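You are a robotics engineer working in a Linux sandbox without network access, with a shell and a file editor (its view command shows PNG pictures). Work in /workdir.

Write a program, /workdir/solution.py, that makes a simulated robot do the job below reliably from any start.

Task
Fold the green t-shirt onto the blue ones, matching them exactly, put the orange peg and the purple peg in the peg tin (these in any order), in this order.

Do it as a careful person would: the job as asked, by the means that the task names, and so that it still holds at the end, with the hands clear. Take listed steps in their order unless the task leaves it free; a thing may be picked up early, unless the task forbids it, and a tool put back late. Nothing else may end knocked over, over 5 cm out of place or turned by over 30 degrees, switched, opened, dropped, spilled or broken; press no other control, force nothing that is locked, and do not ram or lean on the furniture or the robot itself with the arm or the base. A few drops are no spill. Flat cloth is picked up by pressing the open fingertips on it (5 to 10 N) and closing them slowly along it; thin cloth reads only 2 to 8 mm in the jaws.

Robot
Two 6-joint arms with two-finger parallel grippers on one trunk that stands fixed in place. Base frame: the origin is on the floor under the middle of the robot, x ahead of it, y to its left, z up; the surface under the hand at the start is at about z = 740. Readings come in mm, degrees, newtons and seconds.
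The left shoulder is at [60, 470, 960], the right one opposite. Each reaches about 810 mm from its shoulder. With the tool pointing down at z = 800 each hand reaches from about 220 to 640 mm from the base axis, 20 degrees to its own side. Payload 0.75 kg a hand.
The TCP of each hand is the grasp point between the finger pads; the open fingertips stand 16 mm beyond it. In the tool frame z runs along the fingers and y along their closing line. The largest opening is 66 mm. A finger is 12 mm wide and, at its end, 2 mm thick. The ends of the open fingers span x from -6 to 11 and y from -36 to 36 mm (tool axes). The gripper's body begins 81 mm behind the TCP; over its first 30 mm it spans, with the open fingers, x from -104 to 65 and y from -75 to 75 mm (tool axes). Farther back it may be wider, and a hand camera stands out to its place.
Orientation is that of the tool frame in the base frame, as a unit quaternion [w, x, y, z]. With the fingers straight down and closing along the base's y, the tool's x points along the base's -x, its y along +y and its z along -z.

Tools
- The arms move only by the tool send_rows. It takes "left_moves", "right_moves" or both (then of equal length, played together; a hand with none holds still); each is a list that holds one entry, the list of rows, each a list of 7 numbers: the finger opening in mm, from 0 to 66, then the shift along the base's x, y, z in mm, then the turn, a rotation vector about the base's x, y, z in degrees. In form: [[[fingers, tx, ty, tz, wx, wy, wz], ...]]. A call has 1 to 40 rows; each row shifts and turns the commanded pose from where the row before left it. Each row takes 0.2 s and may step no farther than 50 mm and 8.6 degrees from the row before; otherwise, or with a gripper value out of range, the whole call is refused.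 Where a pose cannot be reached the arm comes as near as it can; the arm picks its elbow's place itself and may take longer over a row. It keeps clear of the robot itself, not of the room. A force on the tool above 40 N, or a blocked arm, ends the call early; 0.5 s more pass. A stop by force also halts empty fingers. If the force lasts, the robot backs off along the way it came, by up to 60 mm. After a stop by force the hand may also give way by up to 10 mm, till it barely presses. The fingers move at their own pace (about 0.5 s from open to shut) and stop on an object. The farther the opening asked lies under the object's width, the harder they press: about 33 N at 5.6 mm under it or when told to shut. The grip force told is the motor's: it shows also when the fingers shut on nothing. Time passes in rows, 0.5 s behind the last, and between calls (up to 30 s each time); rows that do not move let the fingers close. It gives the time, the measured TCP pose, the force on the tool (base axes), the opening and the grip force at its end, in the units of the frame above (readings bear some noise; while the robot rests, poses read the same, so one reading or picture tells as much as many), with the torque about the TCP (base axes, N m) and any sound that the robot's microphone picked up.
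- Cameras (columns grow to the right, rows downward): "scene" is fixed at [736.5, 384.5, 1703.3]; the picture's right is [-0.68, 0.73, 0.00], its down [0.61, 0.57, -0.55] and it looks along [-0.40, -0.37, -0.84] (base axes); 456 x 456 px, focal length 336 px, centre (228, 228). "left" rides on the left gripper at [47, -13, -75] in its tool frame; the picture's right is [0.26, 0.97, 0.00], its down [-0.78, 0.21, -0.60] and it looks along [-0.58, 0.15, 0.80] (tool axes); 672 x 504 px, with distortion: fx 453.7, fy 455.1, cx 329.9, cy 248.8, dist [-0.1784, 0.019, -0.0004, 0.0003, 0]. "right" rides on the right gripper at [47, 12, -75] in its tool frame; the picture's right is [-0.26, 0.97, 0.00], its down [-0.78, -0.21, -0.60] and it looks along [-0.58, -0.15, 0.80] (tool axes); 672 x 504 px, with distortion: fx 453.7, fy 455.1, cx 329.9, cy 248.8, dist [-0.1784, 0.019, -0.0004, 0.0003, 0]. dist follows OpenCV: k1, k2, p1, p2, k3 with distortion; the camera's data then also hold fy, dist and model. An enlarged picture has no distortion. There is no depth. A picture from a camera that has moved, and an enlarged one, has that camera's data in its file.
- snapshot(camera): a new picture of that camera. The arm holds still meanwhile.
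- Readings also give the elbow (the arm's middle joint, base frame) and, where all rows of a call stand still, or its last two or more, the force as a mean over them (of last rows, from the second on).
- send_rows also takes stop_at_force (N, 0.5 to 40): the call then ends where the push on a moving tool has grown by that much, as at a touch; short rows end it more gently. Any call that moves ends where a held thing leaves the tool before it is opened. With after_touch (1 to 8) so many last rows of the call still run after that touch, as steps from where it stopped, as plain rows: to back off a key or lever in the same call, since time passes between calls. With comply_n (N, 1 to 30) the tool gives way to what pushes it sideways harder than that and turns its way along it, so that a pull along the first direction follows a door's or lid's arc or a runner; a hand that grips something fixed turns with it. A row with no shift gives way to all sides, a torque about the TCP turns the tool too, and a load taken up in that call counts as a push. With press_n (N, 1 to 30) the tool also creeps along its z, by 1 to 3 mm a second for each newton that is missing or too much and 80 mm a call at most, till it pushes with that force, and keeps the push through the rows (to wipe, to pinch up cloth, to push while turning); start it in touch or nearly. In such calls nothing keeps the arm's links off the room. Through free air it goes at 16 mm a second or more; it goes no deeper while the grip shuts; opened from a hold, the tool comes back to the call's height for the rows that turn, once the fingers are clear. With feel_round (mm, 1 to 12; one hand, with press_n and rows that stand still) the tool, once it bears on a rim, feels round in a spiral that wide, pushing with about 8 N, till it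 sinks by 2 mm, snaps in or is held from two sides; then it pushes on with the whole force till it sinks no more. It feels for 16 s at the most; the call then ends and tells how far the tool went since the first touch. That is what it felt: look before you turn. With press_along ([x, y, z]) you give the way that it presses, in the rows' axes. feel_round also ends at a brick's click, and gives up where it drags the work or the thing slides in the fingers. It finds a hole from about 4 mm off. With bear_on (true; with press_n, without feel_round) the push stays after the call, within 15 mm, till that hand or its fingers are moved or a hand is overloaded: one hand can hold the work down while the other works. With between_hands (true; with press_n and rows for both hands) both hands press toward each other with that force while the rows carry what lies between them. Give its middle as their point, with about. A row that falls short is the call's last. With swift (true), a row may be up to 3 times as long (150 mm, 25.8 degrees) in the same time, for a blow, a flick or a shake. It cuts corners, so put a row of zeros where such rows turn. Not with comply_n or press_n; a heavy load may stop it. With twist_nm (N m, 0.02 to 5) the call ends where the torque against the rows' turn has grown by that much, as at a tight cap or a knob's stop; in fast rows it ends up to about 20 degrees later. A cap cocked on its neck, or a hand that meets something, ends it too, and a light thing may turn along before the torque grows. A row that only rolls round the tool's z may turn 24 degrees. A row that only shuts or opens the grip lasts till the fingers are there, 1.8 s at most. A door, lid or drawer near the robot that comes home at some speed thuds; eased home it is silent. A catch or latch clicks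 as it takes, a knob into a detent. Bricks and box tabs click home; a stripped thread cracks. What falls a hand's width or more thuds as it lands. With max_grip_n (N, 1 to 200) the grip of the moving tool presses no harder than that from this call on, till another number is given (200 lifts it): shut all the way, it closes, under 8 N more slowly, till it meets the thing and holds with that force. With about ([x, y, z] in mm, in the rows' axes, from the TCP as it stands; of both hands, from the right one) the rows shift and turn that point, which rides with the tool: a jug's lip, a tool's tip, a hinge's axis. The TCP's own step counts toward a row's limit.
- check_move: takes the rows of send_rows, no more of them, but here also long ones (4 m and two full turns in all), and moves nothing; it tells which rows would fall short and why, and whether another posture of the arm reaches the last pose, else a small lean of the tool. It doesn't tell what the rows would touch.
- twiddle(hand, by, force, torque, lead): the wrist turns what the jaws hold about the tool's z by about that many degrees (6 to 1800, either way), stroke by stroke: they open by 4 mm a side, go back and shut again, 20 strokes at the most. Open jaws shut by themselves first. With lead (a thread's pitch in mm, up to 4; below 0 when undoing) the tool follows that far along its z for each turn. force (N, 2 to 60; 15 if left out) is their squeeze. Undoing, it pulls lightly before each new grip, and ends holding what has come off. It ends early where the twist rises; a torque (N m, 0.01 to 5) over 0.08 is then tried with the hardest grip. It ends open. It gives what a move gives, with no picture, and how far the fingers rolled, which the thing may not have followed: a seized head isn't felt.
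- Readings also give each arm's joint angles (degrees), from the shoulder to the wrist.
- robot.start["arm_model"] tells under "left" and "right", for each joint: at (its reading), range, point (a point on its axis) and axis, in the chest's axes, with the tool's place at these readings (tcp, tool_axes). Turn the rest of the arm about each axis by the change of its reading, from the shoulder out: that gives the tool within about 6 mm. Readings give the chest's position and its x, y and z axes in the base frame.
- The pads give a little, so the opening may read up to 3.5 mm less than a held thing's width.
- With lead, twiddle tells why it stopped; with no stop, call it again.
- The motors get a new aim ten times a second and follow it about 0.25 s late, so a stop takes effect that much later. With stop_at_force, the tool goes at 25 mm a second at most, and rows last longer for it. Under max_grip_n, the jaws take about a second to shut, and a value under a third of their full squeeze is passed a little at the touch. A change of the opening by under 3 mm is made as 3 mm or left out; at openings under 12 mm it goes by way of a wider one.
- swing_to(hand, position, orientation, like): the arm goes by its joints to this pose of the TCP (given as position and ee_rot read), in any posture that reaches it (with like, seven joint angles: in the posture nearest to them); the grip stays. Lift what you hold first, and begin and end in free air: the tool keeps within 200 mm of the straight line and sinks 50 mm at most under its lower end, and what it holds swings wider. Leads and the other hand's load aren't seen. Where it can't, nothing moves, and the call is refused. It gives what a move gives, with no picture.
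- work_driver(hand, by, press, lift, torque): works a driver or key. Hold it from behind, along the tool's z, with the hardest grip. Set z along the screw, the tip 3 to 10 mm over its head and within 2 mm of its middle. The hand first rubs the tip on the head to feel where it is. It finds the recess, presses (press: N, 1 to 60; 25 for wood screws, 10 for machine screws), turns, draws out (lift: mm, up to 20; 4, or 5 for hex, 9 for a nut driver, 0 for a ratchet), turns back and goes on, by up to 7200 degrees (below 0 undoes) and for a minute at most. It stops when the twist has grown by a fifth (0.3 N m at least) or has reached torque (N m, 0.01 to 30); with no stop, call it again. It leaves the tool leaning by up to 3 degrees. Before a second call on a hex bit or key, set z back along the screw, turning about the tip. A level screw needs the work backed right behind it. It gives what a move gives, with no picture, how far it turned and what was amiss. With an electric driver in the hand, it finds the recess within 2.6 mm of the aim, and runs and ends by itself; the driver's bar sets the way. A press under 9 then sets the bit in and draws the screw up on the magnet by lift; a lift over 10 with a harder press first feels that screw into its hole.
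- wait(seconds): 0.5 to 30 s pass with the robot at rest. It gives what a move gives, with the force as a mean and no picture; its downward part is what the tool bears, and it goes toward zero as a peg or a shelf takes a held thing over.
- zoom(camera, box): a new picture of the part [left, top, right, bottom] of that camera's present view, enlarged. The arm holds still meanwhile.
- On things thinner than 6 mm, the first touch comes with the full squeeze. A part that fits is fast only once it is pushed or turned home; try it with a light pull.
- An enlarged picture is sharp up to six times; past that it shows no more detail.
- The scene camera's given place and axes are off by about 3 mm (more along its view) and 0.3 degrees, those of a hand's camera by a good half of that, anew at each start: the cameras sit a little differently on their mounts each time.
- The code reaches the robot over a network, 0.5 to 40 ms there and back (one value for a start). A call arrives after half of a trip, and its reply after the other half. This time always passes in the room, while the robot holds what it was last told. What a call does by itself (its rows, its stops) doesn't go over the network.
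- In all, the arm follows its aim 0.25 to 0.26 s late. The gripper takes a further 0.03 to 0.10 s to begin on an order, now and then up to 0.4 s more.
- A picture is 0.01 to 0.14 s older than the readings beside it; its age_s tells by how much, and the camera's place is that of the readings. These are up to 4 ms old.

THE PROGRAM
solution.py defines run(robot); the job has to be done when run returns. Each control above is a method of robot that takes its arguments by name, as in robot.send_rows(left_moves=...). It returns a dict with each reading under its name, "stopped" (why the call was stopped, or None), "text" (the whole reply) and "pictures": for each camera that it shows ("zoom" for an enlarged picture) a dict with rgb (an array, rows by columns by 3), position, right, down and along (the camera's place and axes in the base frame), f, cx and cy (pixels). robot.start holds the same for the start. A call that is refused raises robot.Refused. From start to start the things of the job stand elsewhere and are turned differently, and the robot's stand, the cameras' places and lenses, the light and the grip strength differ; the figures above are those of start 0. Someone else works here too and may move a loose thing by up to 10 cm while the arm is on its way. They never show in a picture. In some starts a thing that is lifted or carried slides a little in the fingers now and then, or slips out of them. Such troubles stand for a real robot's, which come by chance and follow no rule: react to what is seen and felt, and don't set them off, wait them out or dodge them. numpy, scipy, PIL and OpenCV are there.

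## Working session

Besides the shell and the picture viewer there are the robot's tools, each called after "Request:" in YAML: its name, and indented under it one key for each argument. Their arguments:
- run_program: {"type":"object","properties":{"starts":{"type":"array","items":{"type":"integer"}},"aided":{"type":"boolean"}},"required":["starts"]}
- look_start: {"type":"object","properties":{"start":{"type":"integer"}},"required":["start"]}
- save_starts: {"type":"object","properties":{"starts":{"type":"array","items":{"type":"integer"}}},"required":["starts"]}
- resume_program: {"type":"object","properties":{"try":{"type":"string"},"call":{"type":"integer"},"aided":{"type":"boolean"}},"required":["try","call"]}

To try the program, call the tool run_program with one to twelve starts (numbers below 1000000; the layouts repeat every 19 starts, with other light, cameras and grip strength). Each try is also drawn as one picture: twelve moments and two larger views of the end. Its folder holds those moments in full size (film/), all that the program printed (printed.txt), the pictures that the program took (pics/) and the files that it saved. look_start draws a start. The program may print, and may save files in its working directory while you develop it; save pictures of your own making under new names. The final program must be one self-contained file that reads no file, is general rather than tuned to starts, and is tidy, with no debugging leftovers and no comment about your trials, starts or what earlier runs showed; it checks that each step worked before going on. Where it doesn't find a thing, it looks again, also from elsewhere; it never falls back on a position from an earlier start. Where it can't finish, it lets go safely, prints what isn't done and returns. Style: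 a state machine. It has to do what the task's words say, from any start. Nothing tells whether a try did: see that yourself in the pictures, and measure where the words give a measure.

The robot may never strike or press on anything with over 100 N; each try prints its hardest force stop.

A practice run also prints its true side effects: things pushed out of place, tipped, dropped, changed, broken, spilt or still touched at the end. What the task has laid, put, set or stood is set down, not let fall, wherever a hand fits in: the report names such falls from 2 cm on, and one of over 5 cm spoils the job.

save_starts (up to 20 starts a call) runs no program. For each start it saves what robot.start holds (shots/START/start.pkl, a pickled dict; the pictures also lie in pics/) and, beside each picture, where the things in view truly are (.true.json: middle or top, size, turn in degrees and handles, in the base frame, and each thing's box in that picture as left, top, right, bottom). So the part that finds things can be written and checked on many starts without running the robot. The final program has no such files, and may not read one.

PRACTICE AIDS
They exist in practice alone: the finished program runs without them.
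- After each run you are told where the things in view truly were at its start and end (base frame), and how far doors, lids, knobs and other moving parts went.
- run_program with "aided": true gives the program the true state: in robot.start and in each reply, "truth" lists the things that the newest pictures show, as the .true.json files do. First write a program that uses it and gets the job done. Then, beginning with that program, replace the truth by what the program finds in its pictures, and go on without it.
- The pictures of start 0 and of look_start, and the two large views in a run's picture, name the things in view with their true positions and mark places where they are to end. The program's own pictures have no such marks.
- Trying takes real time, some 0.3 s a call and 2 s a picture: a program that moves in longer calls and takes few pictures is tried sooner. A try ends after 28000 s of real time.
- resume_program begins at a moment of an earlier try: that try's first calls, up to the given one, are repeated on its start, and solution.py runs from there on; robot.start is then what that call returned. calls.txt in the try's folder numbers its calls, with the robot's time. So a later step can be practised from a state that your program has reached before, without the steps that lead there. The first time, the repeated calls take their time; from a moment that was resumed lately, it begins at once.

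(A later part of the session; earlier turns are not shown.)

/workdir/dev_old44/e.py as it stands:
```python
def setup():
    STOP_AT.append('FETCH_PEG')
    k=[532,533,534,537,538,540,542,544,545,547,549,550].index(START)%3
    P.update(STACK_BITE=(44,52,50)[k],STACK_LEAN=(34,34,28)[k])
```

```bash
cd /workdir; wc -l dev/*.py | tail -40; cat dev/mk.sh; cat dev/e.py
```

```text
    42 dev/cal.py
    82 dev/design.py
     2 dev/e.py
    18 dev/endm.py
    63 dev/fake.py
  1412 dev/final_a.py
    14 dev/flip.py
    21 dev/grip.py
    25 dev/hemo.py
    21 dev/hemw.py
   133 dev/hook.py
    31 dev/judge.py
    25 dev/kin.py
    18 dev/land.py
    14 dev/lay.py
   267 dev/lib.py
     8 dev/lib0.py
  1438 dev/main.py
    13 dev/multi.py
    15 dev/off.py
   100 dev/p1_base.py
   367 dev/p2_see.py
   333 dev/p3_move.py
   638 dev/p4_job.py
     6 dev/peek.py
    19 dev/pre.py
    37 dev/probe.py
    33 dev/recal.py
     7 dev/rs.py
    11 dev/sep.py
    20 dev/seq.py
     8 dev/show.py
    16 dev/stg.py
    22 dev/strips.py
    14 dev/strk.py
    18 dev/tidy.py
    34 dev/view.py
    11 dev/vv.py
    14 dev/wid.py
  5370 total
cd /workdir; cat dev/p1_base.py dev/p2_see.py dev/p3_move.py dev/p4_job.py > dev/main.py; cat dev/main.py dev/hook.py dev/e.py > solution.py; python3 -m py_compile solution.py; date
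def setup():
    STOP_AT.append('FETCH_PEG')
```

```bash
cd /workdir; cat dev/p1_base.py dev/p3_move.py
```

```text
"""Fold the green t-shirt onto the pile of blue ones, then put both pegs in the tin.

Lengths are in mm and angles in degrees, in the robot's base frame unless said otherwise.
"""
from collections import Counter
from contextlib import suppress
from dataclasses import dataclass
from enum import Enum, auto
from itertools import zip_longest

import cv2
import numpy as np
from scipy.optimize import least_squares
from scipy.spatial.transform import Rotation

TABLE = 740.0
UP = np.array([0.0, 0.0, 1.0])
SIDE = {"left": 1, "right": -1}
BODY_FRONT, BODY_HEIGHTS = 180.0, (776.0, 840.0)  # the robot's trunk overhangs the table


class Trouble(Exception):
    """The job cannot be carried on."""


class Stopped(Exception):
    """A move ended early: the tool met something, or what it held slipped out."""


# ---------------------------------------------------------------- geometry

def way(angle):
    """The level unit vector at this angle from the base's x."""
    return np.array([np.cos(np.radians(angle)), np.sin(np.radians(angle)), 0.0])


def bearing(vector):
    return float(np.degrees(np.arctan2(vector[1], vector[0])))


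def wrap(angle, period=360):
    return (angle + period / 2) % period - period / 2


def spot(x, y, height=0.0):
    return np.array([x, y, TABLE + height])


def tilt(lean, toward):
    """The rotation that swings downward fingers by lean toward a direction."""
    return Rotation.from_rotvec(np.radians(lean) * way(toward - 90))


def fingers_down(yaw=0.0, lean=0.0, toward=0.0):
    """Fingers pointing down and closing across the direction yaw, then leaned."""
    return tilt(lean, toward) * Rotation.from_euler("yz", [180, yaw], degrees=True)


@dataclass
class Frame:
    """A thing's own axes on the table: u along its yaw, v to the left of that."""
    x: float
    y: float
    yaw: float

    def at(self, u, v, height=0.0):
        return spot(self.x, self.y, height) + u * way(self.yaw) + v * way(self.yaw + 90)

    def axes(self):
        return np.array([way(self.yaw)[:2], way(self.yaw + 90)[:2]])

    def to_base(self, points):
        return np.asarray(points) @ self.axes() + (self.x, self.y)

    def to_own(self, points):
        return (np.asarray(points)[..., :2] - (self.x, self.y)) @ self.axes().T

    def shifted(self, by):
        return Frame(self.x + by[0], self.y + by[1], self.yaw)

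    def near(self, other, gap, angle):
        """Whether another frame lies as this one does, end for end or not."""
        return (np.hypot(self.x - other.x, self.y - other.y) < gap
                and abs(wrap(self.yaw - other.yaw, 180)) < angle)


def from_polygon(points, polygon):
    """For each point: how far it lies outside a clockwise polygon, and the nearest side's way."""
    sides = np.roll(polygon, -1, axis=0) - polygon
    lengths = np.linalg.norm(sides, axis=1) + 1e-9
    ways = sides / lengths[:, None]
    offsets = np.asarray(points, float)[:, None, :2] - polygon
    along = np.clip((offsets * ways).sum(-1), 0, lengths)
    gaps = np.linalg.norm(offsets - along[..., None] * ways, axis=-1)
    across = ways[:, 0] * offsets[..., 1] - ways[:, 1] * offsets[..., 0]
    nearest = (gaps - 1e-6 * np.abs(across)).argmin(1)
    each = np.arange(len(offsets))
    return np.copysign(gaps[each, nearest], across[each, nearest]), ways[nearest]


# ---------------------------------------------------------------- moving

FINGERTIPS = np.array([0.0, 0.0, 16.0])                 # from the TCP, in tool axes
CAMERA = np.array([47.0, 0.0, -75.0])
CLEAR_SIGHT = np.array([-0.36, 0.0, 0.93])              # the camera's view past the fingers
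FINGER = np.array([(x, y, z) for xs, ys, z in (((-8, 13), (-2, 5), 18), ((-14, 20), (-2, 20), -15),
                                               ((-36, 30), (-2, 44), -56)) for x in xs for y in ys])
HELD_PEG = np.array([(x, y, z) for x in (-65, 65) for y in (-12, 12) for z in (-2, 22)])
WRIST_BEHIND_TIPS, WRIST_REACH = 216.0, 584.0
JOINTS = [0, 1, 3, 4, 5, 6]                             # those of the seven readings that move
DEAD_BAND = np.array([0.2, 1.25, 0.9, 0.1, 0.4, 0.1])   # how far each joint trails its command
HAND_CORNERS = np.array([(x, y, z) for z in (-97, -127) for x, y in
                         ((25, 75), (25, -75), (-25, 75), (-25, -75), (65, 0), (-104, 0))])


@dataclass
class Step:
    """Where a hand's fingertips go next; what is left out stays as it is."""
    tip: np.ndarray = None
    turn: Rotation = None
    opening: float = None
    rows: int = 1         # at least so many
    stride: float = 35.0  # mm a row at most


class Arm:
    """One arm: its readings, and rows that allow for its soft, sticking joints."""

    def __init__(self, hand, start):
        model, chest = start["arm_model"][hand], np.array(start["chest position"])
        self.hand = hand
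        self.zero = np.array(model["at"])[JOINTS]
        self.limits = np.array(model["range"])[JOINTS]
        self.pivots = np.array(model["point"])[JOINTS] + chest
        self.axes = np.array(model["axis"])[JOINTS]
        self.axes /= np.linalg.norm(self.axes, axis=1)[:, None]
        self.tcp = np.array(model["tcp"]) + chest
        self.tool = Rotation.from_matrix(np.array(model["tool_axes"]).T).as_matrix()
        self.shoulder = self.pivots[1]
        self.offsets = np.zeros(6)  # true joint angles less their readings
        self.read(start)
        self.opening = float(np.clip(self.width, 0, 66))
        self.start_afresh()

    def read(self, reply):
        w, x, y, z = reply[self.hand + "_ee_rot"]
        turn = Rotation.from_quat([x, y, z, w])
        tip = np.array(reply[self.hand + "_position"]) + turn.apply(FINGERTIPS)
        readings = np.array(reply[self.hand + "_joint angles"])[JOINTS]
        self.joints = self.offsets + self.solve(tip, turn, readings)
        self.tip, self.turn = self.pose(self.joints)
        self.width = reply[self.hand + "_width"]
        self.push = reply[self.hand + "_wrist_force"][2]

    def start_afresh(self):
        """Take the measured pose for the commanded one, as the robot does after a stop."""
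        self.aim, self.aim_turn, self.aim_joints = self.tip.copy(), self.turn, self.joints.copy()
        self.sent, axes, _ = self.forward(self.joints - self.offsets)
        self.sent_turn = Rotation.from_matrix(axes)
        self.slack, self.bias, self.behind = np.zeros(6), np.zeros(6), False

    def allow_for(self, offsets):
        change, self.offsets = offsets - self.offsets, offsets
        self.joints, self.aim_joints = self.joints + change, self.aim_joints + change
        self.tip, self.turn = self.pose(self.joints)
        self.aim, self.aim_turn = self.pose(self.aim_joints)

    def forward(self, joints):
        """The TCP, the tool's axes and the Jacobian at these joint angles."""
        turn, shift, axes, pivots = np.eye(3), np.zeros(3), [], []
        own_turns = Rotation.from_rotvec(self.axes * np.radians(joints - self.zero)[:, None])
        for axis, pivot, own in zip(self.axes, self.pivots, own_turns.as_matrix()):
            axes.append(turn @ axis)
            pivots.append(turn @ pivot + shift)
            shift, turn = shift + turn @ (pivot - own @ pivot), turn @ own
        tcp, axes = turn @ self.tcp + shift, np.array(axes)
        return tcp, turn @ self.tool, np.vstack([np.cross(axes, tcp - pivots).T, 200 * axes.T])

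    def pose(self, joints):
        tcp, axes, _ = self.forward(joints)
        return tcp + axes @ FINGERTIPS, Rotation.from_matrix(axes)

    def camera_error(self, eye, readings, offsets):
        """The shift and turn from where the hand's camera is read to be to where it is."""
        (read_tip, read_turn), (tip, turn) = self.pose(readings), self.pose(readings + offsets)
        turn = turn * read_turn.inv()
        return tip + turn.apply(eye - read_tip) - eye, turn

    def solve(self, tip, turn, joints):
        """Joint angles for a pose of the fingertips, found from these on."""
        goal, goal_axes = tip - turn.apply(FINGERTIPS), turn.as_matrix()
        for _ in range(30):
            tcp, axes, jacobian = self.forward(joints)
            miss = np.r_[goal - tcp, 200 * Rotation.from_matrix(goal_axes @ axes.T).as_rotvec()]
            if np.linalg.norm(miss) < 0.1:
                break
            step = np.degrees(np.linalg.solve(jacobian.T @ jacobian + 25 * np.eye(6),
                                              jacobian.T @ miss))
            joints = joints + step * min(1, 15 / np.abs(step).max())
            joints = np.clip(joints, self.limits[:, 0] + 3, self.limits[:, 1] - 3)
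        return joints

    def holds(self, thinnest, thickest=30.0):
        return self.opening == 0 and thinnest < self.width < thickest

    def heading(self, tip):
        return bearing(tip - self.shoulder)

    def within_reach(self, tip, turn):
        """The pose, leaned away from the shoulder as far as it takes to reach tip, or nearly."""
        heading = self.heading(tip)
        for effort in range(80):
            near = tip - max(effort - 54, 0) * way(heading)
            leaned = tilt(min(effort, 54), heading) * turn
            wrist = near - leaned.apply([0, 0, WRIST_BEHIND_TIPS])
            if np.linalg.norm(wrist - self.shoulder) <= WRIST_REACH:
                return near, leaned
        raise Trouble(f"the {self.hand} hand cannot reach {np.round(tip)}")

    def give(self):
        """By how many mm a newton of downward push bends the arm at its aim."""
        return (np.linalg.norm((self.aim - self.shoulder)[:2]) / 550) ** 3

    def row(self, tip, turn, opening):
        """The row that takes the fingertips on to this pose."""
        joints = self.solve(*self.within_reach(tip, turn), self.aim_joints)
        self.slack = np.clip(self.slack + (joints - self.aim_joints) / 0.4, -1, 1)
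        self.aim, self.aim_turn, self.aim_joints, self.opening = tip, turn, joints, opening
        tcp, axes, _ = self.forward(joints - self.offsets + DEAD_BAND * self.slack + self.bias)
        shift = tcp - self.sent
        twist = (Rotation.from_matrix(axes) * self.sent_turn.inv()).as_rotvec(degrees=True)
        excess = max(np.linalg.norm(shift) / 49.5, np.linalg.norm(twist) / 8.5, 1)
        shift, twist, self.behind = shift / excess, twist / excess, excess > 1
        self.sent = self.sent + shift
        self.sent_turn = Rotation.from_rotvec(twist, degrees=True) * self.sent_turn
        return [float(value) for value in (opening, *shift, *twist)]

    def rows_needed(self, step):
        far = 0 if step.tip is None else np.linalg.norm(step.tip - self.aim)
        angle = 0 if step.turn is None else (step.turn * self.aim_turn.inv()).magnitude()
        return int(np.ceil(max(step.rows, far / step.stride, np.degrees(angle) / 7)))

    def rows(self, step, count):
        tip, turn, opening = self.aim, self.aim_turn, self.opening
        shift = np.zeros(3) if step.tip is None else step.tip - tip
        twist = np.zeros(3) if step.turn is None else (step.turn * turn.inv()).as_rotvec()
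        widening = 0 if step.opening is None else step.opening - opening
        return [self.row(tip + t * shift, Rotation.from_rotvec(t * twist) * turn,
                         opening + t * widening) for t in np.arange(1, count + 1) / count]

    def note_press(self):
        """A press has moved the command: it now lies below the touch by the arm's give."""
        sunk = UP * (self.tip[2] - max(self.push - 3, 0) * self.give() - self.aim[2])
        self.aim, self.sent = self.aim + sunk, self.sent + sunk
        self.aim_joints = self.solve(*self.within_reach(self.aim, self.aim_turn), self.aim_joints)

    def hides(self, tip, eye, points):
        """The share of the points that the arm would hide from eye, pointing down at tip."""
        out, wrist = way(self.heading(tip)), tip + WRIST_BEHIND_TIPS * UP
        span = wrist - self.shoulder
        apart = np.linalg.norm(span)
        rise = (UP * (span @ out) - out * span[2]) / apart
        elbow = self.shoulder + span / 2 + rise * np.sqrt(max(303 ** 2 - apart ** 2 / 4, 0))
        parts = [(p, 60) for a, b in ((self.shoulder, elbow), (elbow, wrist))
                 for p in np.linspace(a, b, 7)]
        parts += [(tip + 35 * UP, 50), (tip + 120 * UP, 95), (tip + 125 * UP + 80 * out, 55)]
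        rays = (points - eye) / np.linalg.norm(points - eye, axis=1)[:, None]
        hidden = [np.linalg.norm(np.cross(rays, p - eye), axis=1) < radius for p, radius in parts]
        return np.any(hidden, axis=0).mean()


def clears_body(tip, turn):
    """Whether the gripper keeps off the robot's trunk in this pose."""
    corners = tip + turn.apply(HAND_CORNERS)
    return not np.any((corners[:, 0] < BODY_FRONT + 18) & (corners[:, 2] < BODY_HEIGHTS[1] + 18))


class Rig:
    """Both arms and the cameras."""

    def __init__(self, robot):
        self.robot = robot
        self.scene = robot.start["pictures"]["scene"]
        self.scene_error = np.zeros(3), Rotation.identity()
        self.arm = {hand: Arm(hand, robot.start) for hand in SIDE}

    def play(self, paths, settle=False, press=None):
        """Play a list of steps for each hand.

        With settle, the miss at the end, in free air, is allowed for in later moves.
        With press, the tool keeps pushing down with that many newtons.
        """
        arms = [self.arm[hand] for hand in paths]
        rows = {arm.hand: [] for arm in arms}
        for steps in zip_longest(*paths.values(), fillvalue=Step()):
            count = max(arm.rows_needed(step) for arm, step in zip(arms, steps))
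            for arm, step in zip(arms, steps):
                rows[arm.hand] += arm.rows(step, count)
        while any(arm.behind for arm in arms):
            for arm in arms:
                rows[arm.hand] += arm.rows(Step(), 1)
        options = {"press_n": press, "press_along": [0, 0, -1]} if press else {}
        for first in range(0, len(rows[arms[0].hand]), 40):
            moves = {hand + "_moves": [own[first:first + 40]] for hand, own in rows.items()}
            reply = self.robot.send_rows(**moves, **options)
            for arm in self.arm.values():
                arm.read(reply)
            if reply["stopped"]:
                for arm in arms:
                    arm.start_afresh()
                raise Stopped(reply["stopped"])
        for arm in arms:
            if press:
                arm.note_press()
            elif settle and np.abs(arm.aim_joints - arm.joints).max() < 4:
                arm.bias += 0.7 * np.clip(arm.aim_joints - arm.joints, -2, 2)

    def move(self, hand, *steps, **options):
        self.play({hand: steps}, **options)

    def route(self, hand, tip, turn, opening=None, height=110.0):
        """Steps that go over everything on the table to a pose in free air."""
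        arm = self.arm[hand]
        level = max(TABLE + height, min(arm.aim[2], tip[2]))
        steps = []
        if np.linalg.norm((tip - arm.aim)[:2]) > 60 or (turn * arm.aim_turn.inv()).magnitude() > 1:
            if arm.aim[2] < level - 5:
                steps.append(Step(np.r_[arm.aim[:2], level]))
            over = np.r_[tip[:2], max(level, tip[2])]
            steps += self.swing(arm, steps[0].tip if steps else arm.aim, over, turn)
        return steps + [Step(tip, turn, opening, rows=2, stride=25)]

    def travel(self, hand, *pose, **options):
        self.play({hand: self.route(hand, *pose, **options)}, settle=True)

    @staticmethod
    def swing(arm, start, end, turn):
        """Steps along a line that turn the wrist the way its range allows."""
        def split(rotation):
            along = rotation.apply([0, 0, 1])
            lean = tilt(np.degrees(np.arccos(min(-along[2], 1))), bearing(along))
            return lean.as_rotvec(), bearing((lean.inv() * rotation).apply([-1, 0, 0]))

        (lean0, yaw0), (lean1, yaw1) = split(arm.aim_turn), split(turn)
        rolled = arm.heading(start) + SIDE[arm.hand] * arm.aim_joints[-1]
        yaw0 = rolled + wrap(yaw0 - rolled)
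        yaw1 = arm.heading(end) + wrap(yaw1 - arm.heading(end))
        count = 1 + int(abs(yaw1 - yaw0) // 60)
        return [Step(start + t * (end - start), Rotation.from_rotvec(lean0 + t * (lean1 - lean0))
                     * fingers_down(yaw0 + t * (yaw1 - yaw0)), stride=45)
                for t in np.arange(1, count + 1) / count]

    def park(self, region):
        """Raise the hands to their own sides, where they hide least of a region."""
        points = np.array([spot(x, y, 10) for x in np.linspace(*region[:2], 9)
                           for y in np.linspace(*region[2:], 9)])
        routes = {}
        for hand, arm in self.arm.items():
            places = [arm.shoulder - 20 * UP + reach * way(SIDE[hand] * angle)
                      for angle in (-45, -20, 0, 20, 45) for reach in (330, 430)]
            place = min(places, key=lambda p: arm.hides(p, self.scene["position"], points)
                        + np.linalg.norm(p - arm.aim) / 50000)
            if np.linalg.norm(place - arm.aim) > 1:
                routes[hand] = self.route(hand, place, fingers_down(arm.heading(place)))
        if routes:
            self.play(routes, settle=True)

    def scene_view(self, region, height):
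        corners = project(self.scene, [spot(x, y, height) for x in region[:2] for y in region[2:]])
        size = np.array(self.scene["rgb"].shape[1::-1])
        low, high = np.clip(corners.min(0), 0, size), np.clip(corners.max(0), 0, size)
        half = np.clip((high - low).max(), 60, size.min()) / 2
        middle = np.clip((low + high) / 2, half, size - half)
        box = [int(edge) for edge in (*(middle - half), *(middle + half))]
        picture = self.robot.zoom(camera="scene", box=box)["pictures"]["zoom"]
        return TopView(corrected(picture, *self.scene_error), region, height)

    def overhead_view(self, hand, frame, height):
        """The view from straight over a thing, through the gap between the open fingers."""
        eye = frame.at(0, 0, height + 400)
        heading = self.arm[hand].heading(eye)
        yaw = heading + np.clip(wrap(frame.yaw + 180 - heading), -168, 168)
        sight = fingers_down(yaw).apply(FINGERTIPS - CAMERA + (0, SIDE[hand] * 12, 0))
        length = np.linalg.norm(sight)
        turn = fingers_down(yaw, np.degrees(np.arccos(-sight[2] / length)), bearing(-sight))
        self.travel(hand, eye - length * UP, turn, opening=66)
        return self.hand_view(hand, around(eye, 190), height)

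    def hand_view(self, hand, region, height):
        """The view from a hand's camera, with the fingers and what they hold blacked out."""
        arm, picture = self.arm[hand], self.robot.snapshot(camera=hand)["pictures"][hand]
        eye = np.array(picture["position"])
        picture = corrected(picture, *arm.camera_error(eye, arm.joints - arm.offsets, arm.offsets))
        picture["rgb"] = np.array(picture["rgb"])
        fingers = [(FINGER + (0, arm.width / 2, 0)) * (1, side, 1) for side in (1, -1)]
        for part in fingers if arm.opening else fingers + [HELD_PEG]:
            pixels = project(picture, arm.tip + arm.turn.apply(part - FINGERTIPS))
            cv2.fillConvexPoly(picture["rgb"], cv2.convexHull(np.int32(pixels)), 0)
        return TopView(picture, region, height)

    def calibrate(self, sightings, frame):
        """Find the joints' offsets and the scene camera's error that make all sightings of the
        open shirt agree, and allow for them from now on. False if they cannot be made to agree."""
        def split(values):
            return (dict(zip(SIDE, values[:12].reshape(2, 6))),
                    (values[12:15], Rotation.from_rotvec(values[15:18], degrees=True)))

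        def gaps(values):
            offsets, scene_error = split(values)
            outline = Frame(*values[18:] + (frame.x, frame.y, frame.yaw)).to_base(open_shape())
            for hand, readings, eye, rays in sightings:
                shift, turn = (self.arm[hand].camera_error(eye, readings, offsets[hand])
                               if hand else scene_error)
                turned = turn.apply(rays)
                points = eye + shift + turned * (rays[:, 2:] - shift[2]) / turned[:, 2:]
                yield from_polygon(points, outline)[0]

        def misses(values, scale):
            softened = scale * np.arctan(np.concatenate(list(gaps(values))) / scale)
            return np.r_[softened / 3, values / usual]

        usual = np.repeat([1.2, 2.5, 1.2, 2.5, 3, 0.25, 10], 3)
        values = np.zeros(len(usual))
        for scale in (30, 4):
            values = least_squares(misses, values, x_scale=usual, max_nfev=15, args=(scale,)).x
        if np.mean([np.mean(np.abs(own) < 4) > 0.7 for own in gaps(values)]) < 0.8:
            return False
        offsets, self.scene_error = split(values)
        for hand, arm in self.arm.items():
            arm.allow_for(offsets[hand])
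        return True
```

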